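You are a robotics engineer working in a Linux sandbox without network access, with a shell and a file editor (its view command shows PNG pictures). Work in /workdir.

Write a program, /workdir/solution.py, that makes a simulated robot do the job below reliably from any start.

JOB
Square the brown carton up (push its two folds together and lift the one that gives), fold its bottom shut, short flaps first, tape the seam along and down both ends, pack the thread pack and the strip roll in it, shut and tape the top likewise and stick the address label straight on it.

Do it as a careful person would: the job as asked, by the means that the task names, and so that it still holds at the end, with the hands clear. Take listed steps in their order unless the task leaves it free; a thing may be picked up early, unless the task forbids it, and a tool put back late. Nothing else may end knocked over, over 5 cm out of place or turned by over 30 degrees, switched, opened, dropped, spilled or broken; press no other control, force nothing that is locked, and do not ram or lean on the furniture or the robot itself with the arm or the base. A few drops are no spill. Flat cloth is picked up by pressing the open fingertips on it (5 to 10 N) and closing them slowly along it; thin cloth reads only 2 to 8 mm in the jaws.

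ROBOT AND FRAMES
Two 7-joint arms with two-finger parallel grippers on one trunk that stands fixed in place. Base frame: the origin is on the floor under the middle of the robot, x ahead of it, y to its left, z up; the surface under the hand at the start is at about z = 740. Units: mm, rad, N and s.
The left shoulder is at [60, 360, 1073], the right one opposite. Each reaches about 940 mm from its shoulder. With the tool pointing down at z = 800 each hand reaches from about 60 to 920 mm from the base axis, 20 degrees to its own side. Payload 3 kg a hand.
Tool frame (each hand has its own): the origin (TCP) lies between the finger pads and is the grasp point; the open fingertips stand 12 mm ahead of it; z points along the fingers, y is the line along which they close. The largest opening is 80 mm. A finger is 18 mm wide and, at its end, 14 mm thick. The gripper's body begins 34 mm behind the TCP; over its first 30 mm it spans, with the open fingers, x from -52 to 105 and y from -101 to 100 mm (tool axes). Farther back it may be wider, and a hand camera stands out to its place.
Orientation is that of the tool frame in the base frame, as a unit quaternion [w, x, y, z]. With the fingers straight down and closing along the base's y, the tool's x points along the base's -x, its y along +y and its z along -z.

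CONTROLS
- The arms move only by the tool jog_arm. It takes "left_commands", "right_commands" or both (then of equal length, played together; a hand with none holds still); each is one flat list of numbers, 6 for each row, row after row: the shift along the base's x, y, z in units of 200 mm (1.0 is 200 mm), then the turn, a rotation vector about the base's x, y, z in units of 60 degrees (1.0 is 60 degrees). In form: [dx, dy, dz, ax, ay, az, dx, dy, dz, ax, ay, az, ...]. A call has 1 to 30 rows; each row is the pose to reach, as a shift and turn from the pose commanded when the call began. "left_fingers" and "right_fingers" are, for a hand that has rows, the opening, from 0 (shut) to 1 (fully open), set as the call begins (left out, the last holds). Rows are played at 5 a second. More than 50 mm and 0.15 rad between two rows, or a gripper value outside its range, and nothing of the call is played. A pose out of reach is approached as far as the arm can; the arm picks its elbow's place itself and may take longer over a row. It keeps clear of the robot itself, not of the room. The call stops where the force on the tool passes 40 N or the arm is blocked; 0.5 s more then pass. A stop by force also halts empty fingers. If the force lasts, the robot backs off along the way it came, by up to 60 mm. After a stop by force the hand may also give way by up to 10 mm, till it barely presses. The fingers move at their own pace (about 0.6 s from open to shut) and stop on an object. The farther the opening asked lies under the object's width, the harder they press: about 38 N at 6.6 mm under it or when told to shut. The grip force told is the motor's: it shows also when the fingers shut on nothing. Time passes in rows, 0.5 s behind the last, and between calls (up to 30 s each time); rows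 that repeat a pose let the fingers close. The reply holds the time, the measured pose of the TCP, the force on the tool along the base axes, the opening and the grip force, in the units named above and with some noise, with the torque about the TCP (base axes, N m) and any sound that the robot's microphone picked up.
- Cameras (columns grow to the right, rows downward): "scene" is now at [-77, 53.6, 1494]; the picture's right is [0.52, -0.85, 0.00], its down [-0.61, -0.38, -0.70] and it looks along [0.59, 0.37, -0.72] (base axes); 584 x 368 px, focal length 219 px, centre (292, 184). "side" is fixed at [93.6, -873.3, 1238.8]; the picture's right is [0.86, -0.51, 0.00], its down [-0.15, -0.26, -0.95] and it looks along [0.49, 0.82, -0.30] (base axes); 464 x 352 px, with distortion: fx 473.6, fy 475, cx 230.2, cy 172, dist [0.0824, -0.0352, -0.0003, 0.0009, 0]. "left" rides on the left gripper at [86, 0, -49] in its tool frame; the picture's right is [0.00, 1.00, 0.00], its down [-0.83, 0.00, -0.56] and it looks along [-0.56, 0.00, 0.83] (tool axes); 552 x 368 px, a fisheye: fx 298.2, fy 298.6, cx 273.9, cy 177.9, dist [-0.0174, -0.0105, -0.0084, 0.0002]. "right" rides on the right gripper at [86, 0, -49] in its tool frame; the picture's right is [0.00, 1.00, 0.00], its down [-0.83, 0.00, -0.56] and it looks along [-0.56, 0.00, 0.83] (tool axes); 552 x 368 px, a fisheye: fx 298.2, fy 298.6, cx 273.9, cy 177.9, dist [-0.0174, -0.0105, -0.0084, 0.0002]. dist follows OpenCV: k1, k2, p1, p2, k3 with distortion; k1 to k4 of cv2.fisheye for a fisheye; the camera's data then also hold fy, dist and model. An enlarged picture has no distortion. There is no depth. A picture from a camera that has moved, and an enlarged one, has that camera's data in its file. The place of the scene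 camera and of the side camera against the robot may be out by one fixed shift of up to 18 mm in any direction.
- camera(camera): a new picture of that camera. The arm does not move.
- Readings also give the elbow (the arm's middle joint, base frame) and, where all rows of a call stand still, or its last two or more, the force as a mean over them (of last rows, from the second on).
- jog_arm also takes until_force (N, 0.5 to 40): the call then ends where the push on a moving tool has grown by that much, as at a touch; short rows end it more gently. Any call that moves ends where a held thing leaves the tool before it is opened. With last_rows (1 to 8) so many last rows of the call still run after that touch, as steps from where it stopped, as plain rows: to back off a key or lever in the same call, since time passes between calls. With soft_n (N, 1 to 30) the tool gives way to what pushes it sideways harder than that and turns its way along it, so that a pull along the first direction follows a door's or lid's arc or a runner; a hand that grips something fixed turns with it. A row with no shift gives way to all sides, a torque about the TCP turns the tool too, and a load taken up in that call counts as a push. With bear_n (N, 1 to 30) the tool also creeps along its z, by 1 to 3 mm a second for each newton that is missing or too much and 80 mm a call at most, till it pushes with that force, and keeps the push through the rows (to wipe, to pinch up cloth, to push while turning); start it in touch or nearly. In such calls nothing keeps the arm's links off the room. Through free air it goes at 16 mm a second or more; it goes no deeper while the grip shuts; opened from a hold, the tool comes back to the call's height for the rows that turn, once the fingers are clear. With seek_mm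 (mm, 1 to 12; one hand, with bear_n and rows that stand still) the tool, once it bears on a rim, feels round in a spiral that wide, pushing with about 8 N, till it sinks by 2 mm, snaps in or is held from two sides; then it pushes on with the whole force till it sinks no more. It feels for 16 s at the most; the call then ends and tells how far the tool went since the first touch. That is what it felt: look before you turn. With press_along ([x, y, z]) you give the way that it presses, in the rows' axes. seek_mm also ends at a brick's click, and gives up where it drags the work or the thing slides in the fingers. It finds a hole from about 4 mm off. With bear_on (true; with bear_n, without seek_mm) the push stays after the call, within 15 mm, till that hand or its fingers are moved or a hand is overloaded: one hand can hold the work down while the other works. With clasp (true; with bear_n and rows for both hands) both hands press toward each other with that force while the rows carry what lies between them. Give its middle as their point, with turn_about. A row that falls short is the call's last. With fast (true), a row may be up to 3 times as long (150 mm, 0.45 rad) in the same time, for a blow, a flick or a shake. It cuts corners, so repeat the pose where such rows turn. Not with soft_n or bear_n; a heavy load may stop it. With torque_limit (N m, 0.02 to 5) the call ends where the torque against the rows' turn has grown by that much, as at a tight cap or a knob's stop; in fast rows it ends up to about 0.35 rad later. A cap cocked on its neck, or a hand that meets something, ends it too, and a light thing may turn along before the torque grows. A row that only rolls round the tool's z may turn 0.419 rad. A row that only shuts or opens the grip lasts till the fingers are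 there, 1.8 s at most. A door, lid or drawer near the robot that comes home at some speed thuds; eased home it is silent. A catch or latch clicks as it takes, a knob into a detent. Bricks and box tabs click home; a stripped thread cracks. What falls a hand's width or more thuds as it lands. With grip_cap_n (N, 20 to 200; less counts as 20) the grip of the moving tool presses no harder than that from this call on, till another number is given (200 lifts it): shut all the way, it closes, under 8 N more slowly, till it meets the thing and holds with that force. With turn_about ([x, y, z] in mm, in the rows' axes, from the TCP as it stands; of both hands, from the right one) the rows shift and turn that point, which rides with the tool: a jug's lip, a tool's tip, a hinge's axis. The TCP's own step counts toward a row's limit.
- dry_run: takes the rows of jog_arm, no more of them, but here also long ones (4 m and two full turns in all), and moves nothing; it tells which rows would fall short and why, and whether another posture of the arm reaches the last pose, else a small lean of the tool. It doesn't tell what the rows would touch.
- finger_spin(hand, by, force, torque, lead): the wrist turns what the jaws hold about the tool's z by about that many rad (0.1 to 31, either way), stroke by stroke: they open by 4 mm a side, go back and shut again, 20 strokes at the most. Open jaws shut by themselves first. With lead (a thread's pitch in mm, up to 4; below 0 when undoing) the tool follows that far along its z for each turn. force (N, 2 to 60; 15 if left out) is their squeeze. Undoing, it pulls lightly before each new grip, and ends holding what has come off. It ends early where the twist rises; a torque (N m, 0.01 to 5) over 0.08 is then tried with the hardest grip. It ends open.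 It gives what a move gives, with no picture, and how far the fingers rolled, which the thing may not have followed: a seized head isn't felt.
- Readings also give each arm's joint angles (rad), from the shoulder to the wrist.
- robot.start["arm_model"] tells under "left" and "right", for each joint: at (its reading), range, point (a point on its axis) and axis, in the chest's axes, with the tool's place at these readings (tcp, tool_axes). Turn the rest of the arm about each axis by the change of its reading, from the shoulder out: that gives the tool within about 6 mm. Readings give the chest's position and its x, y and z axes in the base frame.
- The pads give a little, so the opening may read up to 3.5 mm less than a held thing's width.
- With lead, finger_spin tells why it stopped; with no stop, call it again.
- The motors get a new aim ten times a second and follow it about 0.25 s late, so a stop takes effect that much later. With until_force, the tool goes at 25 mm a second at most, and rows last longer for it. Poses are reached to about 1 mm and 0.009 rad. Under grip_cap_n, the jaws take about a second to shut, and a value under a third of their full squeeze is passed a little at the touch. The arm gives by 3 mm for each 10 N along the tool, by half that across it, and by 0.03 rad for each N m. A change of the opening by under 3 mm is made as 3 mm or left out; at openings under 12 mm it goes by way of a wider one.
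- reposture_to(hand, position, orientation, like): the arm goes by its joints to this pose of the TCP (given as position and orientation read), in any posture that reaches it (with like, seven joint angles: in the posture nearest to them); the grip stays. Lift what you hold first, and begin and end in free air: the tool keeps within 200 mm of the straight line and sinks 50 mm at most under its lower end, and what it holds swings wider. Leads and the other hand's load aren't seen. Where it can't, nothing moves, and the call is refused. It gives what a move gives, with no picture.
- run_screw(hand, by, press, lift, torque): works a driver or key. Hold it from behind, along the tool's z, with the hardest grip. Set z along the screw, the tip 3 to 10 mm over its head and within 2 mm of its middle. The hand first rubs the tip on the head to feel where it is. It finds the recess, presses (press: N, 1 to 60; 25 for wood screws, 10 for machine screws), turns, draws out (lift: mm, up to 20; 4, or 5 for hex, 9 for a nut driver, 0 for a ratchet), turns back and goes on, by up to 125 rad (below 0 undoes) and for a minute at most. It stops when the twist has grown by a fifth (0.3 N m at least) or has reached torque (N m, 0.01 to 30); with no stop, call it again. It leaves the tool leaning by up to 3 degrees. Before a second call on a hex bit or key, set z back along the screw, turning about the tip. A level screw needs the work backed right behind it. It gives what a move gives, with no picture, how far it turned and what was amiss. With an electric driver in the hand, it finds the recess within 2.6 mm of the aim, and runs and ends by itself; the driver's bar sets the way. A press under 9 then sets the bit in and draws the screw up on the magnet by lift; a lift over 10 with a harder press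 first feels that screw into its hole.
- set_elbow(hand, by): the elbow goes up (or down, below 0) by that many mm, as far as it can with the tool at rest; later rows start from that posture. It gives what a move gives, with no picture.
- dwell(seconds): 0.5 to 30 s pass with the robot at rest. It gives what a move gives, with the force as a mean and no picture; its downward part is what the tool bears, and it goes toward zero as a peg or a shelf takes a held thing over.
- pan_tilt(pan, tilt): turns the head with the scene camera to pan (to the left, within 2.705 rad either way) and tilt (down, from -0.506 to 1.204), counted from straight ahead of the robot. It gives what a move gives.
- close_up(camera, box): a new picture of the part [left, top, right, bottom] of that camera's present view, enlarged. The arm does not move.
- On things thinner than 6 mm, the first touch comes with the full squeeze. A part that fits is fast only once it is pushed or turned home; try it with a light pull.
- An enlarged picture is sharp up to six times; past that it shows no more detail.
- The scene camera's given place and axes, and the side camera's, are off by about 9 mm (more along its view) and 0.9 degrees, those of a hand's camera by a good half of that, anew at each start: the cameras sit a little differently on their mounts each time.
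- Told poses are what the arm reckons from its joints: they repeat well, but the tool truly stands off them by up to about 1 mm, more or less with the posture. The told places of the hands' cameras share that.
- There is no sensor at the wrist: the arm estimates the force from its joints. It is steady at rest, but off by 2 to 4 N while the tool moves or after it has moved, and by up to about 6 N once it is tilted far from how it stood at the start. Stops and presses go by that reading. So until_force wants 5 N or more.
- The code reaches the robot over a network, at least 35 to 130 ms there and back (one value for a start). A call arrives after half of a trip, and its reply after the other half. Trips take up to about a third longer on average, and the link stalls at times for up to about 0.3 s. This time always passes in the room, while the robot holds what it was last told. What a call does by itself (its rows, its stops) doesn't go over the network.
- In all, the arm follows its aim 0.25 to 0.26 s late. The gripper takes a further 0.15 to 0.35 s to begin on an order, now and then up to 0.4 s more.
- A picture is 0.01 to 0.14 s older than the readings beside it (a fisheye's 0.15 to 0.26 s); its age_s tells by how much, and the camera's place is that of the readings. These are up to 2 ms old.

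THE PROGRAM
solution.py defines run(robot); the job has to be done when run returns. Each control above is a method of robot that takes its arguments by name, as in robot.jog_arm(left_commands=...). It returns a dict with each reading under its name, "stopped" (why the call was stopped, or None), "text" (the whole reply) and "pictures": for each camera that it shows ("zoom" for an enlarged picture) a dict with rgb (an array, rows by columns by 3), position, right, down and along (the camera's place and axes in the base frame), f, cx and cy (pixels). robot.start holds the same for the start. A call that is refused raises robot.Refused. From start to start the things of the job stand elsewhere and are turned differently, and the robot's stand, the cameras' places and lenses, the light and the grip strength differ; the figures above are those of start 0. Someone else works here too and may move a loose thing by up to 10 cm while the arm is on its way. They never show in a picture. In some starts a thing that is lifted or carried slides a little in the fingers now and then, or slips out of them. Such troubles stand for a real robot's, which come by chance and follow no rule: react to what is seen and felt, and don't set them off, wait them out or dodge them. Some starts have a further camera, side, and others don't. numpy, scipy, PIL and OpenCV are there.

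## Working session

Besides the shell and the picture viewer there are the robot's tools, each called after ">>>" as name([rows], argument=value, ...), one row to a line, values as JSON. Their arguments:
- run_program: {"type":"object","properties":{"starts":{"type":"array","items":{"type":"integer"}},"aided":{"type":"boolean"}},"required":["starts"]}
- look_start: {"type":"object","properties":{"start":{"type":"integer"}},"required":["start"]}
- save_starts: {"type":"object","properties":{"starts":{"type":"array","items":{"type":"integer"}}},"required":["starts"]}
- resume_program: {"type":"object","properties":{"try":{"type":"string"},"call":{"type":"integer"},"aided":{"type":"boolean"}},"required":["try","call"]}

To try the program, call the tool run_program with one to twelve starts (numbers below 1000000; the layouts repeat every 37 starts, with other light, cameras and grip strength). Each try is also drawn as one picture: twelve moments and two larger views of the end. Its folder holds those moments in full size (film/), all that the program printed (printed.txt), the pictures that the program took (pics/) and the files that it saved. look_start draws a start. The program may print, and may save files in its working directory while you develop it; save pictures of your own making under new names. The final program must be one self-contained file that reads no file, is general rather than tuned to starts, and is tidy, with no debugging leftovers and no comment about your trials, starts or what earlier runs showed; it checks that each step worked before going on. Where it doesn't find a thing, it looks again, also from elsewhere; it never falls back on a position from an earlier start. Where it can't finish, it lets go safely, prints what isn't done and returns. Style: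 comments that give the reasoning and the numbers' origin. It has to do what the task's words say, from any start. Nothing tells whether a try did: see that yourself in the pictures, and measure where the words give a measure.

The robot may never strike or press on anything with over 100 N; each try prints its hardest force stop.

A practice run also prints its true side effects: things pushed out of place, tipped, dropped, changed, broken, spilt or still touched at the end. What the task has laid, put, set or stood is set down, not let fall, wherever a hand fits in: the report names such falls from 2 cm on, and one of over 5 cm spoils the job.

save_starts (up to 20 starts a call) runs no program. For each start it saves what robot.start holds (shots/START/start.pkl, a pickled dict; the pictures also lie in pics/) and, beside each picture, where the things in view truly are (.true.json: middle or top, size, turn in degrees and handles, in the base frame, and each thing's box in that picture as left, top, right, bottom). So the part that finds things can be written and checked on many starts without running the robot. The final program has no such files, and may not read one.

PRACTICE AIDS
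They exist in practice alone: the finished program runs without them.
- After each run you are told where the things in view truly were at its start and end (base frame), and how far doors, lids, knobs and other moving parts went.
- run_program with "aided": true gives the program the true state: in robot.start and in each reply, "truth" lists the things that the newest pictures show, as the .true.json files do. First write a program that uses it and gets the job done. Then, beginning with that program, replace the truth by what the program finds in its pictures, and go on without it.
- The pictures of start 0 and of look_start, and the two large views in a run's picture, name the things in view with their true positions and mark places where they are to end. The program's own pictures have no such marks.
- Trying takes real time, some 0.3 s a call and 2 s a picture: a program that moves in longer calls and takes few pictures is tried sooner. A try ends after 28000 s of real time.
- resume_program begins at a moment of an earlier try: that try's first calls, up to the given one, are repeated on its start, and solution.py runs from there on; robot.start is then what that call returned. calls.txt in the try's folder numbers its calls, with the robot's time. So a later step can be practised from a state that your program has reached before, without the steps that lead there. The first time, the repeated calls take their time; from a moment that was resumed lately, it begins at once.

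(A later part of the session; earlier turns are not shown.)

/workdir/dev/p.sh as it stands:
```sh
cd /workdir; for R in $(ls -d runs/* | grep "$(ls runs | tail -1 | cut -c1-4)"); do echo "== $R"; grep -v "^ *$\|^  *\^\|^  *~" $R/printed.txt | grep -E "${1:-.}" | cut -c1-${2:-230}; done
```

```bash
cd /workdir; sh dev/p.sh "seat|TRY| T |SLIP|Trouble|Error|REFUSED|stopped|^end" 80
```

```text
== runs/098_start27
  #300 seat [-0.3 -0.   1.2  2.5] 0.98 || C [455.0, 131.0, 856.0] y179.0 t90 bbf
  #305 seat [-0.2  0.4  0.5  2.1] 1.00 || C [455.0, 131.0, 856.0] y179.0 t90 bbf
  #307 T free 0.2 [ 0.1 -2.  -1. ] -0.05 22.0 rips 0 
  #308 T find -0.8 [ 6.4 -2.7 -0.1] -0.91 22.0 rips 0 
  #309 T find -0.0 [ 6.4 -2.6 -0.2] -0.92 22.0 rips 0 
  #310 T find -0.3 [ 6.4 -2.7  0. ] -0.88 22.0 rips 0 
  #311 T find 0.2 [ 7.2 -2.9 -0.9] -1.03 22.0 rips 0 
end 111.11437298500164
TRY 6 0
  #312 T press 0.0 [ 6.9 -2.8 -0.2] -0.93 22.0 rips 0 
  #313 T top -0.7 [ 6.1 -4.3 -1.6] -1.0 22.0 rips 2 
  #314 T off -0.8 [ 1.6 -1.8 -1.1] -0.03 22.0 rips 0 snap
TRY 6 2
  #315 T press 0.3 [ 9.  -4.  -0.8] -1.03 22.0 rips 0 
  #316 T top -0.5 [ 5.8 -3.6 -2.9] -0.99 22.1 rips 2 
  #317 T off -0.4 [ 1.1 -1.5 -0.6] 0.01 22.0 rips 0 snap
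TRY 6 -2
  #318 T press -0.1 [ 7.3 -1.7 -0.7] -1.06 22.0 rips 0 
  #319 T top -0.4 [ 5.9 -2.9 -1.1] -0.84 22.0 rips 2 
  #320 T off 0.1 [ 2.  -2.5 -1.6] -0.05 22.0 rips 0 snap
TRY 6 4
  #321 T press 0.3 [ 7.6 -2.6 -1.3] -1.02 22.0 rips 0 
  #322 T top -0.6 [ 7.2 -2.8 -0.9] -0.88 22.1 rips 2 
  #323 T off -1.0 [ 1.4 -2.  -1. ] -0.03 22.0 rips 0 snap
TRY 6 -4
  #324 T press 0.6 [ 7.8 -2.4 -0.9] -1.11 22.0 rips 0 
  #325 T top -0.5 [ 6.5 -3.4 -1.5] -0.92 22.1 rips 2 
  #326 T off -0.9 [ 0.6 -1.9  0.1] -0.08 22.0 rips 0 snap
TRY 4 0
  #327 T press 0.3 [ 5.3 -3.1 -1.5] -0.79 22.0 rips 0 
  #328 T top 0.5 [ 5.5 -3.5 -1.5] -0.7 22.0 rips 2 
  #329 T off -0.3 [ 1.1 -3.9 -0.1] -0.03 22.0 rips 0 snap
TRY 3 0
  #330 T press 0.1 [ 4.1 -3.6  0. ] -0.62 22.0 rips 0 
  #331 T top 0.1 [ 5.9 -3.1  0.2] -0.65 22.0 rips 2 
  #332 T off -0.9 [ 0.3 -3.2 -1.9] -0.05 22.0 rips 0 snap
TRY 2 0
  #333 T press 0.4 [ 3.5 -2.8 -2.5] -0.58 22.0 rips 0 
  #334 T top 0.4 [ 3.1 -3.1 -1.8] -0.42 22.0 rips 0 
  #335 T off -0.3 [ 0.3 -2.6 -0.2] -0.03 22.0 rips 0 
TRY 1 0
  #336 T press 0.5 [ 2.9 -1.4 -0.2] -0.41 22.0 rips 0 
  #337 T top 0.5 [ 2.3 -2.9 -0.4] -0.26 22.0 rips 0 
  #338 T off 0.4 [ 1.8 -1.4 -0.4] -0.08 22.0 rips 0 
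TRY 9 4
  #339 T press -1.1 [ 9.3 -2.5 -0.4] -1.19 22.2 rips 0 
  #340 T top -3.5 [ 8.2 -2.9 -1.4] -1.07 22.4 rips 2 
  #341 T off -0.3 [ 0.5 -2.6  0. ] -0.02 22.0 rips 0 snap
TRY 9 -4
  #342 T press -2.4 [ 8.5 -3.8 -0.5] -1.23 22.4 rips 0 
  #343 T top -3.3 [ 7.6 -2.9  0.1] -1.04 22.4 rips 2 
  #344 T off 0.2 [ 0.7 -2.9 -1. ] -0.09 22.0 rips 0 snap
```

```bash
cd /workdir; grep -hE "roll \(-112.0, -(13|28|42), (62|56|50)" runs/090_start{27,21,18,13,29,32}/printed.txt | cut -c3-100 | awk '{print $3,$4,$5,$6,$7,$8,$9,$10,$11,$12}' | tr -s ' ' | head -44; sed -n '/def tape(self/,/# -----/p' src/f_job.py | sed -n 28,75p
```

```text
(-112.0, -13, 62) [-1. 0.5 0.9] shift -2.9 L 177.2
(-112.0, -28, 56) [0.2 0.1 0.1] shift -3.9 L 177.2
(-112.0, -42, 50) [0.6 0.3 1. ] shift -3.8 L
(-112.0, -13, 62) [-0.9 1.3 0.2] shift -2.7 L 176.9
(-112.0, -28, 56) [0.4 1.1 1.3] shift -3.6 L 176.9
(-112.0, -42, 50) [0.2 1.7 0.7] shift -3.4 L 176.9
(-112.0, -13, 62) [ 0.1 -0. 0.8] shift -2.6 L
(-112.0, -28, 56) [ 0.1 -0. 0.8] shift -2.5 L
(-112.0, -42, 50) [ 0.2 -0.6 -0.3] shift -2.5 L
(-112.0, -13, 62) [-0.5 0.7 0.3] shift -1.7 L 178.8
(-112.0, -28, 56) [0.2 0.4 1.2] shift -2.3 L 178.8
(-112.0, -42, 50) [0.9 0.6 0.5] shift -2.1 L 178.8
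(-112.0, -13, 62) [ 1.3 -1.2 1.6] shift -4.6 L
(-112.0, -13, 62) [ 1.5 -1.1 1.4] shift -3.3 L
(-112.0, -13, 62) [-1.3 -1. -1.1] shift -1.7 L 178.9
(-112.0, -13, 62) [ 0.2 -1.3 -0.5] shift -3.0 L
(-112.0, -28, 56) [-1.1 -0.2 -1.5] shift -2.9 L 178.9
(-112.0, -42, 50) [-1.1 0.2 -1.6] shift -3.4 L 178.9
(-112.0, -13, 62) [-1. 0.4 -0.6] shift -3.0 L 178.2
(-112.0, -13, 62) [-0. 0.4 -0.6] shift -4.0 L 178.2
(-112.0, -28, 56) [0. 0.3 0.7] shift -4.0 L 178.2
(-112.0, -42, 50) [0.8 0.1 0.1] shift -4.0 L 178.2
(-112.0, -13, 62) [-0.4 0.4 1. ] shift -2.4 L
(-112.0, -28, 56) [-0.1 -1. 0.2] shift -2.8 L 177.6
(-112.0, -42, 50) [-0.7 0.3 -0.2] shift -2.8 L 177.6
(-112.0, -13, 62) [-1. -0.2 -0.7] shift -2.2 L 177.6
(-112.0, -13, 62) [ 0.1 -0.1 -0.6] shift -3.2 L
(-112.0, -28, 56) [0.4 0.5 0.8] shift -3.1 L 177.6
(-112.0, -42, 50) [ 0.7 -0.3 0.4] shift -2.9 L
(-112.0, -13, 62) [-1.1 0.2 0.5] shift -1.9 L 178.0
(-112.0, -13, 62) [-0.1 -0.1 0. ] shift -3.0 L
(-112.0, -28, 56) [0.4 0.2 0.8] shift -3.1 L 178.0
(-112.0, -42, 50) [-0. -0.1 0.2] shift -2.9 L 178.0
(-112.0, -13, 62) [-1.9 0.5 -0.5] shift -1.3 L 177.8
(-112.0, -13, 62) [0.2 0.1 0. ] shift -3.2 L
(-112.0, -28, 56) [ 0.1 1.1 -0.3] shift -3.0 L
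(-112.0, -42, 50) [0.4 0.5 0. ] shift -2.9 L
(-112.0, -13, 62) [ 0.1 -0.2 1. ] shift -4.9
(-112.0, -28, 56) [0.5 0.1 0.6] shift -4.9 L 179.1
(-112.0, -42, 50) [ 0.6 -0.3 0.9] shift -4.6 L
(-112.0, -13, 62) [-0.9 0.7 0.9] shift -2.7 L 178.8
(-112.0, -28, 56) [ 0.3 -0.5 1.1] shift -3.6 L
(-112.0, -42, 50) [ 0.7 -0.3 0.3] shift -3.5 L
                shift += miss
                if abs(miss) < 1:
                    return
            raise Trouble("the roller doesn't find the carton's end")

        arms.heard = ""
        for attempt in range(3):
            seat = self.seat() + (OFFSET, 0)
            roll((end + 21, 60, -15), step=40, turn=8)
            roll((end + 15, -deep, -15), (end + 7, -deep, -20), step=10, turn=4)
            lean_on((end, -deep, -22, (6 + attempt) * far))
            shift += 0.5 * roll((end, -22, -22, 6 * far))[0]
            roll((end, -3, -22, 6 * far))
            if "rip" in arms.heard:
                break
            roll((end + 15, -3, -15), (end + 21, 60, -15), step=10)
            shift += 2
        else:
            raise Trouble("the tape doesn't stick to the carton's end")
        # Round the edge without a push, and down well past the flaps' ends, which would catch the roller.
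        roll((end + 2, 10, -22), (end - 2, 19, -20), (92, 18, -15), step=3)
        if abs(roll((89, 12, -15, 7 * on_top), (75, 12, -15, 7 * on_top), step=3)[0]) > 6:
            raise Trouble("the roller is caught at the carton's edge")
        arms.heard = ""
        self.stand_off(top)
        for x, lean, force in ((55, 5, 10), (10, 12, 10), (-40, 12, 10), (-70, 25, 9), (-90, 42, 6)):
            miss = roll((x, 12, lean, force * on_top), step=6)[1]
            if lean < 20:
                length += 0.6 * miss
                shift -= 0.6 * miss * sin(22)
        if "rip" not in arms.heard:
            raise Trouble("no tape comes off the roll")
        # Pressing on the near end would slide the carton away, so the left hand holds it again.
        self.hold_shut(top, 78)
        roll((-101, 12, 45, 6 * on_top), step=3)
        # Till it bears on the wall, the roller is up to 8 higher than asked, and it mustn't land on the edge.
        roll((-116, 12, 52), (-124, 4, 60), (-122, -13, 62), step=3)
        shift -= 2
        lean_on((-end, -13, 62, 6 * near))
        shift += 0.5 * roll((-end, -28, 56, 6 * near))[0]
        shift += 0.5 * roll((-end, -deep, 50, 5.5 * near))[0]
        arms.heard = ""
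        for lean in (46, 42, 38, 34, 30):       # tilting brings the blade onto the tape
            roll((-end, -deep, lean, 3 * near))
            if "snap" in arms.heard:
                break
        else:
            raise Trouble("the tape doesn't tear off")
```

```bash
cd /workdir && wc src/*.py && cat src/f_job.py
```

```text
   59   213  1486 src/a_geom.py
  204  1274  9901 src/b_vision.py
   84   849  5467 src/c_things.py
  262  1859 13676 src/d_arms.py
   41   214  1651 src/e_plan.py
  966  6263 53185 src/f_job.py
 1616 10672 85366 total

# ---------------------------------------------------------------- the job

BOTH = (LEFT, RIGHT)
GOODS = (PACK, ROLL)
LEFT_YAWS = range(-180, 91, 15)     # as the left wrist can turn
PLAY = 18       # the jaws open this much wider than the thing
GUN_READY = gun_pose(vec(100, -250, 980), -25)      # upright beside the work place
FINGER_ROOM = block((-24, 24), (-55, 55), (0,))


class Job:
    def __init__(self, robot):
        self.arms = Arms(robot)
        self.cameras = {name: Camera() for name in ("scene", *BOTH)}
        self.where = {}         # thing: where it was last seen
        self.lie = {thing: thing.lies[0] for thing in THINGS}
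        self.fallen = {FALLEN_GUN}      # things that have slipped out, and so may lie otherwise
        self.held = {}          # hand: thing
        self.bench = None       # the work place
        self.carton = None      # the opened carton's place
        self.wall = None        # y of the wall on the left
        self.packed = None      # where in the carton the last packed thing lies
        self.home = {}          # thing: its place, and the hand's position and yaw, to put it back

    def steps(self):
        return [("draw the flat carton to the work place", self.lay_out),
                ("square the carton up", self.square_up),
                ("stand it bottom up", self.stand_up),
                ("fold the bottom's short flaps", self.fold_bottom_ends),
                ("fold the bottom's long flaps", self.fold_bottom_sides),
                ("tape the bottom", lambda: self.seal(ON_FLAPS)),
                ("turn the carton upright", self.turn_over),
                ("spread the top's long flaps", self.spread),
                ("pack the thread pack", lambda: self.pack(PACK)),
                ("pack the strip roll", lambda: self.pack(ROLL)),
                ("fold the top shut", self.fold_top),
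                ("tape the top", lambda: self.seal(ON_BOTTOM)),
                ("stick the label on", self.label)]

    # ------------------------------------------------------------ finding things

    def view(self, name):
        self.arms.call("dwell", seconds=0.5)        # a picture may be 0.26 s old
        picture = self.arms.call("camera", camera=name)["pictures"][name]
        return View(picture, self.cameras[name], self.arms.opening(name) if name in BOTH else None)

    def lift_clear(self, hands):
        """Up to where a swing passes over all that is on the table."""
        self.arms.rise(hands, 860 if self.carton is None else 975)

    def rest(self, hands=BOTH):
        """Out of the other hand's way, and of the head's view of the table."""
        self.lift_clear(hands)
        for hand in hands:
            self.arms.hover(hand, vec(400, 360 * dict(SIDES)[hand], 1080))

    def lies(self, thing):
        return thing.lies if thing in self.fallen else thing.lies[:1]

    def outline_of(self, thing):
        return footprint(self.lie[thing].solids, [self.where[thing]])

    def survey(self, things, again=False):
        """Rough places from the head, whose mount may put them 60 mm out; asked again, from the hands too."""
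        self.arms.call("pan_tilt", pan=0.1 * again, tilt=0.85)
        self.rest()
        views = [self.view("scene")]
        if again:
            self.arms.move(pair((vec(560, 280, 1180), down())))
            views += [self.view(hand) for hand in BOTH]
        for thing in things:
            middle, reach = ((660, 190), (340, 340)) if thing.hand == LEFT else ((620, -280), (380, 230))
            place, mark = max((search(v, thing.colour, lie.solids, vec(*middle), vec(*reach), lie.yaws, lie.plate)
                               for v in views for lie in self.lies(thing)), key=lambda found: found[1])
            if mark > 0.3:
                self.where[thing] = place
            dbg(self, "survey", thing.name, place, mark)

    def spot(self, thing, reach=130):
        """The thing's place in a new picture of its hand, near where it was last seen, or None."""
        view = self.view(thing.hand)

        def match(lie):
            place = self.where[thing]
            for span in (reach, 20) if reach else ():
                place, mark = search(view, thing.colour, lie.solids, place, span, lie.yaws, lie.plate)
                if mark < 0.25:
                    return -1, None, lie
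            if lie.plate is None:
                place, mark = fit([view], thing.colour, rigid(lie.solids), place, (20, 20, 10), (10, 6, 4, 4))
            return mark, place, lie

        share, place, lie = max(map(match, self.lies(thing) if reach else [self.lie[thing]]), key=lambda found: found[0])
        if share < (0.4 if view.camera.mount.any() else 0):        # till the mount is known, no outline fits well
            return None
        self.lie[thing] = lie
        if thing is FLAT:
            # The slots between the upper layer's flaps, 30 left of the middle, tell which way round it lies.
            slots = [block(np.r_[-105:-55:5, 60:110:5], (y - 6, y - 3, y, y + 3, y + 6), (750,)) for y in (30, -30)]
            light = [sample(view.light, view.pixels(placed(s, place))[None]).reshape(-1, 5) for s in slots]
            depth = [np.mean(rows.max(1) - rows.min(1)) for rows in light]
            place[2] = wrap(place[2] + 180 * (depth[1] > depth[0]) + 45) - 45
        self.where[thing] = place
        return place

    def find(self, thing):
        """Looks at the thing from above till it is seen in the middle of the hand's picture."""
        for attempt in range(6):
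            if thing not in self.where:
                self.survey([thing], again=attempt > 1)
                continue
            guess = self.where[thing]
            self.lift_clear([thing.hand])
            self.arms.hover(thing.hand, vec(min(guess[0] - thing.back, 780), guess[1], thing.look_height))
            self.arms.grip(thing.hand, 80)
            place = self.spot(thing)
            if place is None:
                del self.where[thing]
            elif np.linalg.norm((place - guess)[:2]) < 35:
                return place
        raise Trouble(f"the {thing.name} isn't to be seen")

    def still_at(self, thing, place, tolerance):
        seen = self.spot(thing, reach=0)
        return seen is not None and np.linalg.norm((seen - place)[:2]) < tolerance

    def overview(self):
        """Looks over the table from high up. Gives its bare cells, and where its front edge and the wall are."""
        self.lift_clear([LEFT])
        self.arms.hover(LEFT, vec(380, 250, 1230))
        view = self.view(LEFT)
        red, blue, light, seen = view.from_above(
            np.dstack([view.red, view.blue, view.light, view.usable]), CELLS, TABLE).transpose(2, 0, 1)
        xs, ys, seen = CELLS[:, 0, 0], CELLS[0, :, 1], seen > 0.99
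        # Shadows on the table are down to -0.45 in light and -0.12 in blue; the floor is darker still.
        bare = seen & (np.abs(red) < 0.12) & (np.abs(blue) < 0.19) & (light > -0.65) & (light < 0.33)
        floor = (seen & (light < -0.7))[:, np.abs(ys - 100) < 150].mean(1) > 0.6
        # The wall is less blue than the table, and dark at its foot.
        across = np.median((blue + 0.3 * light)[np.abs(xs - 600) < 200], axis=0)
        fall = (across[:-3] - across[3:]) * (ys[:-3] > 480)
        return cv2.medianBlur(np.uint8(bare), 3) > 0, xs[floor & (xs < 400)].max(initial=0), ys[fall.argmax() + 1]

    def calibrate(self, flat):
        """Each hand sees the flat carton from three sides; only the true mounts make all six views agree."""
        views = []
        for hand, side in SIDES:
            self.arms.grip(hand, 80)
            for yaw in (0, -50 * side, -100 * side):
                self.arms.hover(hand, placed(vec(-FLAT.back, 0, FLAT.look_height), (*flat[:2], yaw)), yaw)
                views.append(self.view(hand))
            self.rest([hand])

        def shape(numbers):
            self.cameras[LEFT].mount, self.cameras[RIGHT].mount = numbers[3:9], numbers[9:]
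            return rigid(FLAT.solids)(numbers[:3])

        before = np.r_[flat, self.cameras[LEFT].mount, self.cameras[RIGHT].mount]
        numbers, share = fit(views, brown, shape, before, (15, 15, 4, *(5, 5, 10, 0.6, 0.6, 0.6) * 2))
        shape(numbers if share > 0.6 else before)
        if share > 0.6:
            self.where[FLAT] = numbers[:3]
        return share > 0.6

    def measure(self, top, shape, guess, doubt):
        """Both hands look at the carton from either side, and its place is fitted along with the further
        numbers of shape(place, numbers), which are returned."""
        poses = pair((vec(0, 114, top + 230), down(-90)))
        self.arms.rise(BOTH, top + 130)
        for hand, side in SIDES:
            self.arms.hover(hand, placed(poses[hand][0] + 40 * side * Y, (*self.carton[:2], 0)), -90 * side)
        for attempt in range(2):
            self.arms.move(poses, at=(*self.carton[:2], 25 * attempt), fingers=80)
            views, place = [self.view(hand) for hand in BOTH], self.carton
            if attempt:     # it isn't where it was left
                place, _ = search(views[0], brown, shape((0, 0, 0), guess), place, 120, place[2] + np.arange(-30, 31, 5))
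            numbers, share = fit(views, card, lambda n: shape(n[:3], n[3:]), (*place, *guess), (15, 15, 8, *doubt))
            if share > 0.6:
                self.carton = numbers[:3]
                return numbers[3:]
        raise Trouble("the carton doesn't look as it should")

    def measure_flaps(self, middle, short, long, hidden=False):
        """The angles of the two short and the two long flaps on top, which should be about as given."""
        return self.measure(middle + LONG_HINGE + FLAP, lambda place, flaps: standing(middle, place, flaps),
                            (short, short, long, long), (1, 1, 15, 15) if hidden else (15,) * 4)

    def measure_shut(self, middle):
        self.measure(middle + LONG_HINGE + FLAP, lambda place, _: standing(middle, place, [90] * 4), (), ())

    # ------------------------------------------------------------ picking and placing

    def room(self, thing):
        """Each cell's distance from what is in the way of the fingers, and of the hand's body."""
        low = footprint(FEEDER, [self.where[LABEL]]) if LABEL in self.where else footprint([], [])
        for other in GOODS:
            if other is not thing and other in self.where:
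                low |= self.outline_of(other)
        high = CELLS[..., 1] > self.wall
        if self.carton is not None:
            high |= footprint([block((-108, 108), (-135, 135), (0,))], [self.carton])
        return distance(low), distance(high)

    def roomiest(self, thing, spots, opening):
        """Of these places (x, y, yaw) for the left hand, the one with most room, and whether it fits there."""
        def gaps(spot):
            return [min(room[footprint(part, [spot])].min(), enough) for room, part, enough in parts]

        parts = list(zip(self.room(thing), hand_solids(opening), (12, 20)))
        best = max(spots, key=lambda spot: sum(gaps(spot)) - abs(spot[2] + 15) / 40)
        return best, min(gaps(best)) > 0

    def grip_on(self, thing, place):
        """The hand's place for gripping it, and whether there is room for that."""
        lie = self.lie[thing]
        if thing is GUN:
            return (*placed(GUN_GRIP * X, place)[:2], place[2]), True
        yaws = [yaw for yaw in place[2] + np.arange(-360, 361, 180) if -185 < yaw < 95] if len(lie.yaws) > 1 else LEFT_YAWS
        # The pack is gripped 15 off its middle, so that it reaches under the far short flap.
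        return self.roomiest(thing, [(*placed(-15 * (thing is PACK) * X, (*place[:2], yaw))[:2], yaw) for yaw in yaws],
                             lie.width + PLAY)

    def draw_out(self, thing, place):
        """It has been moved too near something else, so the shut fingers press on it with 7 N and draw it away."""
        arms, solids, room = self.arms, self.lie[thing].solids, np.minimum(*self.room(thing))
        goal = max((place + 40 * vec(cos(a), sin(a), 0) for a in range(0, 360, 30)),
                   key=lambda p: room[footprint(solids, [p])].min())
        (x, y, yaw), _ = self.roomiest(thing, [(*place[:2], yaw) for yaw in LEFT_YAWS], 0)
        height = max(s[:, 2].max() for s in solids) + 9.5
        arms.hover(LEFT, vec(x, y, height + 180), yaw)
        arms.go(LEFT, (vec(x, y, height + 25), None), fingers=0)
        arms.go(LEFT, (vec(x, y, height), None), (vec(*goal[:2], height), None), step=5)
        self.where[thing] = goal

    def take(self, thing):
        """Picks it up and holds it just over the table. It may be moved while the hand is on its way, so
        the hand looks again just over it, and the jaws must read the right width."""
        arms, hand = self.arms, thing.hand
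        for attempt in range(8):
            if thing is GUN and GUN in self.fallen:
                self.right_gun()
            place = self.find(thing)
            (x, y, yaw), fits = self.grip_on(thing, place)
            if not fits and attempt < 4:
                dbg(self, "DRAW", thing.name, place)
                self.draw_out(thing, place)
                continue
            position, width = vec(x, y, self.lie[thing].grip), self.lie[thing].width
            arms.hover(hand, position + 190 * Z, yaw)
            arms.go(hand, (position + 55 * Z, None), fingers=width + PLAY)
            if not self.still_at(thing, place, 6 + attempt / 2):
                continue
            if arms.go(hand, (position, None), step=8, until_force=10):
                continue
            # The goods are light and soft; the gun needs all the grip there is.
            if abs(arms.grip(hand, 0, grip_cap_n=200 if thing is GUN else 20) - width) < 3:
                self.held[hand] = thing
                if thing is not GUN or GUN not in self.home:
                    self.home[thing] = place, position, yaw
                lifting = gun_lifting(vec(x, y, yaw)) if thing is GUN else [(position + 25 * Z, None)]
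                if self.carry(hand, *lifting, step=12, turn=4):
                    return place, position, yaw
            arms.grip(hand, 80)
        raise Trouble(f"the {thing.name} can't be picked up")

    def keeps(self, hand, motion):
        """Moves with the held thing. False if it has slipped out."""
        thing = self.held[hand]
        least = self.lie[thing].width - 6
        try:
            motion()
        except Trouble:
            if self.arms.grip(hand, 0) > least:
                raise
        if self.arms.opening(hand) > least:
            return True
        del self.held[hand]
        self.fallen.add(thing)
        self.where[thing] = vec(*self.arms.pose(hand)[0][:2], 0)
< truncated lines 288-698 >
...e carton. If it has slid in the fingers, they
        hold it less firmly, so it is put down and taken anew."""
        arms = self.arms
        for attempt in range(6):
            place, _, _ = self.take(GUN)
            if not (self.carry(RIGHT, *gun_route(place, (*GUN_SPOT, -90)), *GUN_RISING, step=30)
                    and self.keeps(RIGHT, lambda: arms.swing(RIGHT, GUN_READY, TAPING, at=self.bench))):
                continue
            swivel, sunk = self.seat()
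            if abs(swivel) < 3 + attempt and abs(sunk) < 6 + attempt:
                return
            self.return_gun()
        raise Trouble("the tape gun keeps slipping")

    def right_gun(self):
        """A gun that has slipped out may stand on an edge or lie plate up: gets it back onto its plate."""
        arms = self.arms
        self.where[FALLEN_GUN] = self.where[GUN]
        for _ in range(6):
            place = self.where[GUN] = self.find(FALLEN_GUN)
            lie = self.lie[FALLEN_GUN]
            if lie is ON_PLATE:
                return
            grip = vec(-85 if lie is FLIPPED else -45, 0, lie.grip)
            arms.hover(RIGHT, placed(grip + 220 * Z, place), place[2])
            arms.go(RIGHT, (grip + 40 * Z, None), at=place, fingers=50)
            if not arms.go(RIGHT, (grip, None), at=place, step=8, until_force=10):
                (self.flip_gun if lie is FLIPPED else self.topple_gun)(place)
        raise Trouble("the tape gun doesn't get back onto its plate")

    def topple_gun(self, place):
        """Twists it 15 degrees past its tipping point, so high that the hand's body clears the table."""
        arms, side = self.arms, 1 if self.lie[FALLEN_GUN] is ON_ROLLER else -1
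        turn = rot(Y, 6) @ rot(X, -40 * side) @ down()
        arms.grip(RIGHT, 0, grip_cap_n=200)
        self.held[RIGHT] = FALLEN_GUN
        if self.carry(RIGHT, (vec(-45, 20 * side, 790), turn), at=place, turn=4):
            del self.held[RIGHT]
            arms.grip(RIGHT, 70)
            arms.go(RIGHT, (vec(-45, 20 * side, 790) - 80 * turn[:, 2], None), at=place, step=10)

    def flip_gun(self, place):
        """Lifted by its tail in a light grip, the gun swivels till it hangs 20 off the vertical. Then its
        head is set down the other way round, and the tail is lowered."""
        arms, (x, y), length = self.arms, GUN_SPOT, 275       # from that grip to the gun's far end
        arms.grip(RIGHT, 0, grip_cap_n=20)
        self.held[RIGHT] = FALLEN_GUN
        up = [(placed(vec(190 - length * cos(a), 0, 765 + length * sin(a)), place), None) for a in range(10, 71, 10)]
        over = [(vec(x, y + 110 - length * cos(a), 772 + (length - 10) * sin(a)), rot(X, min(1.15 * a, 70)) @ down(-90))
                for a in range(70, -1, -10)]
        if self.carry(RIGHT, *up, (vec(x, y, 1040), down(-90)), *over, step=15, turn=4):
            del self.held[RIGHT]
            arms.grip(RIGHT, 40)
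            self.where[FALLEN_GUN] = vec(x, y - 65, 90)

    def seat(self):
        """By how much the gun has swivelled between the pads and slid towards the fingertips, from its
        handle's edges in the hand's picture. The handle's corners are round, so it looks square."""
        position, turn = self.arms.pose(RIGHT)
        handle = block((-11, 120), (-11, 11), (-11, 11))
        numbers, share = fit([self.view(RIGHT)], red,
                         lambda n: [position + (handle @ rot(Z, -n[2]) @ rot(Y, -n[0]) + (0, n[3], n[1])) @ turn.T],
                         np.zeros(4), (10, 10, 5, 5), (40, 24, 12, 6, 4, 4))
        dbg(self, "seat", numbers, "%.2f" % share)
        return numbers[:2]

    def return_gun(self):
        self.where[GUN] = vec(*GUN_SPOT, -90)
        if not (self.carry(RIGHT, GUN_READY, at=self.bench) and self.carry(RIGHT, *GUN_RISING[::-1], step=30)):
            self.take(GUN)
        self.put_back(RIGHT)
        self.rest([RIGHT])

    def seal(self, middle):
        top = middle + LONG_HINGE + 1.75
        self.rest()
        self.fetch_gun()
        self.hold_shut(top, -67)
        self.tape(top)
        self.stand_off(top)
        self.rest([LEFT])
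        self.arms.rise([RIGHT], 1100)
        self.arms.go(RIGHT, gun_pose(vec(0, -60, 990), 12), at=self.bench)
        self.return_gun()
        self.measure_shut(middle)
        if not self.taped(top):
            raise Trouble("the tape doesn't hold the flaps")

    def taped(self, top):
        """Looks from two opposite corners: the seam and both ends must be redder than the card beside them."""
        self.arms.move(pair((vec(0, 150, top + 140), down(-90))), at=self.carton - (0, 0, 58))
        shares = []
        for hand, side in SIDES:
            view = self.view(hand)
            for line in (block(side * np.arange(0, 96, 5), (0,), (top,)),
                         block((side * HALF_LONG,), (0,), top - np.arange(8, 41, 3))):
                middle, *beside = (sample(view.red, view.pixels(placed(line + y * Y, self.carton))[None]) for y in (0, -45, 45))
                shares.append(np.mean(middle - np.mean(beside, axis=0) > 0.05))     # tape adds 0.18, or 0.1 seen aslant
                dbg(self, "tape", (100 * (middle - np.mean(beside, axis=0))).astype(int))
        self.arms.move(pair((vec(0, 150, top + 200), down(-90))), at=(*self.carton[:2], 0))
        return min(shares) > 0.7

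    def tape(self, top):
        """Runs the gun's roller up the far end, along the seam towards the robot and down the near end.
        Each point is (x, height over the top, lean of the gun[, side that is pressed, force])."""
        arms = self.arms
        shift, length = 4.0, ROLLER[0]       # learnt by touch: the ends' offset along x, the roller's reach
        far, on_top, near, end = X, Z, -X, HALF_LONG + 8.5      # the roller is soft: 8.5 from the wall
        seated = arms.opening(RIGHT)
        deep = 42       # with the tape's loose end, a good half of the wall, as on the leaflet

        def roll(*points, step=5, turn=3):
            """Gives how far (x, z) the roller stays from the last point: 0 if it presses as asked."""
            arms.go(RIGHT, *(gun_pose(vec(x + shift, 0, top + up), lean, length, seat, *push) for x, up, lean, *push in points),
                    at=self.carton, step=step, turn=turn, hold=1)
            (x, up, _, *push), (position, axes) = points[-1], arms.pose(RIGHT)
            lever = axes @ roller_in_hand(length, seat)
            # A weak grip is levered open: the handle then turns in it by the extra opening over the fingers' 18.
            give = max(arms.opening(RIGHT) - seated - 0.2, 0) / 18 * np.sign(np.cross(lever, sum(push, np.zeros(3)))[1])
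            roller = position + rot(Y, np.degrees(give)) @ lever - placed(vec(x + shift, 0, top + up), self.carton)
            dbg(self, "roll", points[-1][:3], roller, "shift %.1f L %.1f" % (shift, length), arms.force(RIGHT), arms.now["right_torque"][1], arms.opening(RIGHT), arms.heard.count("rip"))
            if np.linalg.norm(arms.force(RIGHT)) > 18:
                raise Trouble("the tape gun is caught on the carton")
            return (rot(Z, -self.carton[2]) @ roller)[[0, 2]]

        def lean_on(point):
            nonlocal shift
            for _ in range(7):
                miss = roll(point, step=3)[0]
                shift += miss
                if abs(miss) < 1:
                    return
            raise Trouble("the roller doesn't find the carton's end")

        arms.heard = ""
        for attempt in range(3):
            seat = self.seat() + (OFFSET, 0)
            roll((end + 21, 60, -15), step=40, turn=8)
            roll((end + 15, -deep, -15), (end + 7, -deep, -20), step=10, turn=4)
            lean_on((end, -deep, -22, (6 + attempt) * far))
            shift += 0.5 * roll((end, -22, -22, 6 * far))[0]
            roll((end, -3, -22, 6 * far))
            if "rip" in arms.heard:
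                break
            roll((end + 15, -3, -15), (end + 21, 60, -15), step=10)
            shift += 2
        else:
            raise Trouble("the tape doesn't stick to the carton's end")
        # Round the edge without a push, and down well past the flaps' ends, which would catch the roller.
        roll((end + 2, 10, -22), (end - 2, 19, -20), (92, 18, -15), step=3)
        if abs(roll((89, 12, -15, 7 * on_top), (75, 12, -15, 7 * on_top), step=3)[0]) > 6:
            raise Trouble("the roller is caught at the carton's edge")
        arms.heard = ""
        self.stand_off(top)
        for x, lean, force in ((55, 5, 10), (10, 12, 10), (-40, 12, 10), (-70, 25, 9), (-90, 42, 6)):
            miss = roll((x, 12, lean, force * on_top), step=6)[1]
            if lean < 20:
                length += 0.6 * miss
                shift -= 0.6 * miss * sin(22)
        if "rip" not in arms.heard:
            raise Trouble("no tape comes off the roll")
        # Pressing on the near end would slide the carton away, so the left hand holds it again.
        self.hold_shut(top, 78)
        roll((-101, 12, 45, 6 * on_top), step=3)
        # Till it bears on the wall, the roller is up to 8 higher than asked, and it mustn't land on the edge.
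        roll((-116, 12, 52), (-124, 4, 60), (-122, -13, 62), step=3)
        shift -= 2
        lean_on((-end, -13, 62, 6 * near))
        shift += 0.5 * roll((-end, -28, 56, 6 * near))[0]
        shift += 0.5 * roll((-end, -deep, 50, 5.5 * near))[0]
        arms.heard = ""
        for lean in (46, 42, 38, 34, 30):       # tilting brings the blade onto the tape
            roll((-end, -deep, lean, 3 * near))
            if "snap" in arms.heard:
                break
        else:
            raise Trouble("the tape doesn't tear off")
        roll((-end - 25, -deep, lean))

    # ------------------------------------------------------------ the label

    def peel(self):
        """The left hand takes the label by its free end and draws it up off the feeder. Gives the hand's
        turn in the label's axes."""
        arms, end = self.arms, vec(-48, 0, 815)     # 9 in from that end
        for attempt in range(4):
            place = self.find(LABEL)
            turn = peeling(np.clip(22 - place[2], 20, 45))      # keeps the arm's posture, and its elbow off the wall
            arms.swing(LEFT, (end + (-70, 0, 170), turn), PEELING, at=place)
            arms.go(LEFT, (end + (-70, 0, 110), turn), at=place, fingers=36, step=20)
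            if not self.still_at(LABEL, place, 5 + attempt):
                continue
            arms.go(LEFT, (end + (-50, 0, 3), turn), at=place, step=20)
            arms.go(LEFT, (end + 3 * Z, turn), (end + 22 * Z, turn), at=place, step=6, hold=1)
            arms.grip(LEFT, 0, grip_cap_n=200)
            arms.go(LEFT, *((end + (-back, 0, up), turn) for back, up in ((10, 40), (25, 70), (40, 110), (60, 200))),
                    at=place, step=10)
            if self.paper_share(placed(block(range(-20, 51, 10), range(-30, 31, 10), (815,)), place)) < 0.6:
                return turn
        raise Trouble("the label doesn't come off its feeder")

    def paper_share(self, points):
        view = self.view(LEFT)
        likeness = sample(view.likeness(paper), view.pixels(points)[None])
        share = np.sum(likeness > 0) / max(np.count_nonzero(likeness), 1)
        dbg(self, "paper", share)
        return share

    def label(self):
        """The left hand lays the label down, far end first; the right hand presses that end on and then
        dabs all over it. It goes lengthwise beside the seam, as on the leaflet."""
        arms, middle = self.arms, vec(-18, 30, ON_BOTTOM + LONG_HINGE + 1.75)    # leaves the hand's body off the carton
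        self.rest()
        turn = self.peel()

        def over(x, y, z, turn=None):
            return middle + (x, y, z), turn

        arms.go(LEFT, over(-18, 100, 150, turn), over(-18, 0, 110), at=self.carton, hold=2)
        # The label hangs from the fingers; they go back as they sink, so that it lies down flat.
        arms.go(LEFT, over(-19, 0, 85), over(-30, 0, 68), over(-39, 0, 48), over(-46, 0, 27), at=self.carton, step=5, hold=1)
        if self.paper_share(placed(middle + block(range(20, 51, 10), range(-30, 31, 10), (0,)), self.carton)) < 0.5:
            raise Trouble("the label didn't come along")
        arms.go(RIGHT, over(97, -180, 130, down(90)), over(42, 0, 60, down(180)), over(42, 0, 25), at=self.carton, fingers=0)
        arms.go(RIGHT, over(42, 0, 8), at=self.carton, step=3, hold=2)      # 4 into the top, about 12 N
        arms.go(LEFT, over(-45, 0, 29), at=self.carton, fingers=14, hold=3)
        arms.go(LEFT, over(-58, 0, 32), over(-83, 0, 40), at=self.carton, step=3)
        arms.go(RIGHT, over(42, 0, 28), over(110, -110, 60), at=self.carton, step=20)        # lets the left hand rise
        arms.go(LEFT, over(-65, 0, 90), at=self.carton)
        arms.hover(LEFT, vec(400, 360, 1080))
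        for x, y in ((17, 0), (-13, 0), (-43, 0), (-43, 22), (0, 22), (43, 22), (43, -22), (0, -22), (-43, -22)):
            arms.go(RIGHT, over(x, y, 28), over(x, y, 17), at=self.carton, step=15)
            arms.go(RIGHT, over(x, y, 8), at=self.carton, step=3, hold=2)
            arms.shift([RIGHT], 20 * Z, step=10)
        arms.go(RIGHT, over(57, -140, 150, down(90)), at=self.carton)
        self.rest([RIGHT])
        if not self.labelled(middle):
            raise Trouble("the label isn't straight on the carton")
        self.rest()

    def labelled(self, middle):
        self.arms.hover(LEFT, placed(middle + (-50, 0, 170), self.carton))
        self.arms.grip(LEFT, 80)
        aim = vec(*placed(middle, self.carton)[:2], self.carton[2])
        place, share = fit([self.view(LEFT)], paper, rigid([LABEL.solids[0] + (middle[2] - LABEL.top) * Z]), aim, (10, 10, 5))
        dbg(self, "label", place - aim, share)
        return share > 0.5 and abs(place[2] - aim[2]) < 5

    # ------------------------------------------------------------ giving up

    def let_go(self):
        """Puts back what the hands hold and takes them clear, each as far as it can be done."""
        for hand, side in SIDES:
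            try:
                if hand not in self.held:
                    self.arms.grip(hand, max(self.arms.opening(hand), 30))
                    self.arms.shift([hand], vec(0, 15 * side, 30), step=5)
                elif hand == RIGHT:
                    self.return_gun()
                else:
                    self.put_back(hand)
                self.rest([hand])
            except (Trouble, self.arms.robot.Refused) as trouble:
                print(f"The {hand} hand can't get clear: {trouble}")


def run(robot):
    job = Job(robot)
    steps = job.steps()
    for number, (_, step) in enumerate(steps):
        try:
            step()
        except (Trouble, robot.Refused) as trouble:
            print(f"Stopped: {trouble}. Not done: {'; '.join(what for what, _ in steps[number:])}.")
            job.let_go()
            return
    print("The carton is packed, taped and labelled.")
```

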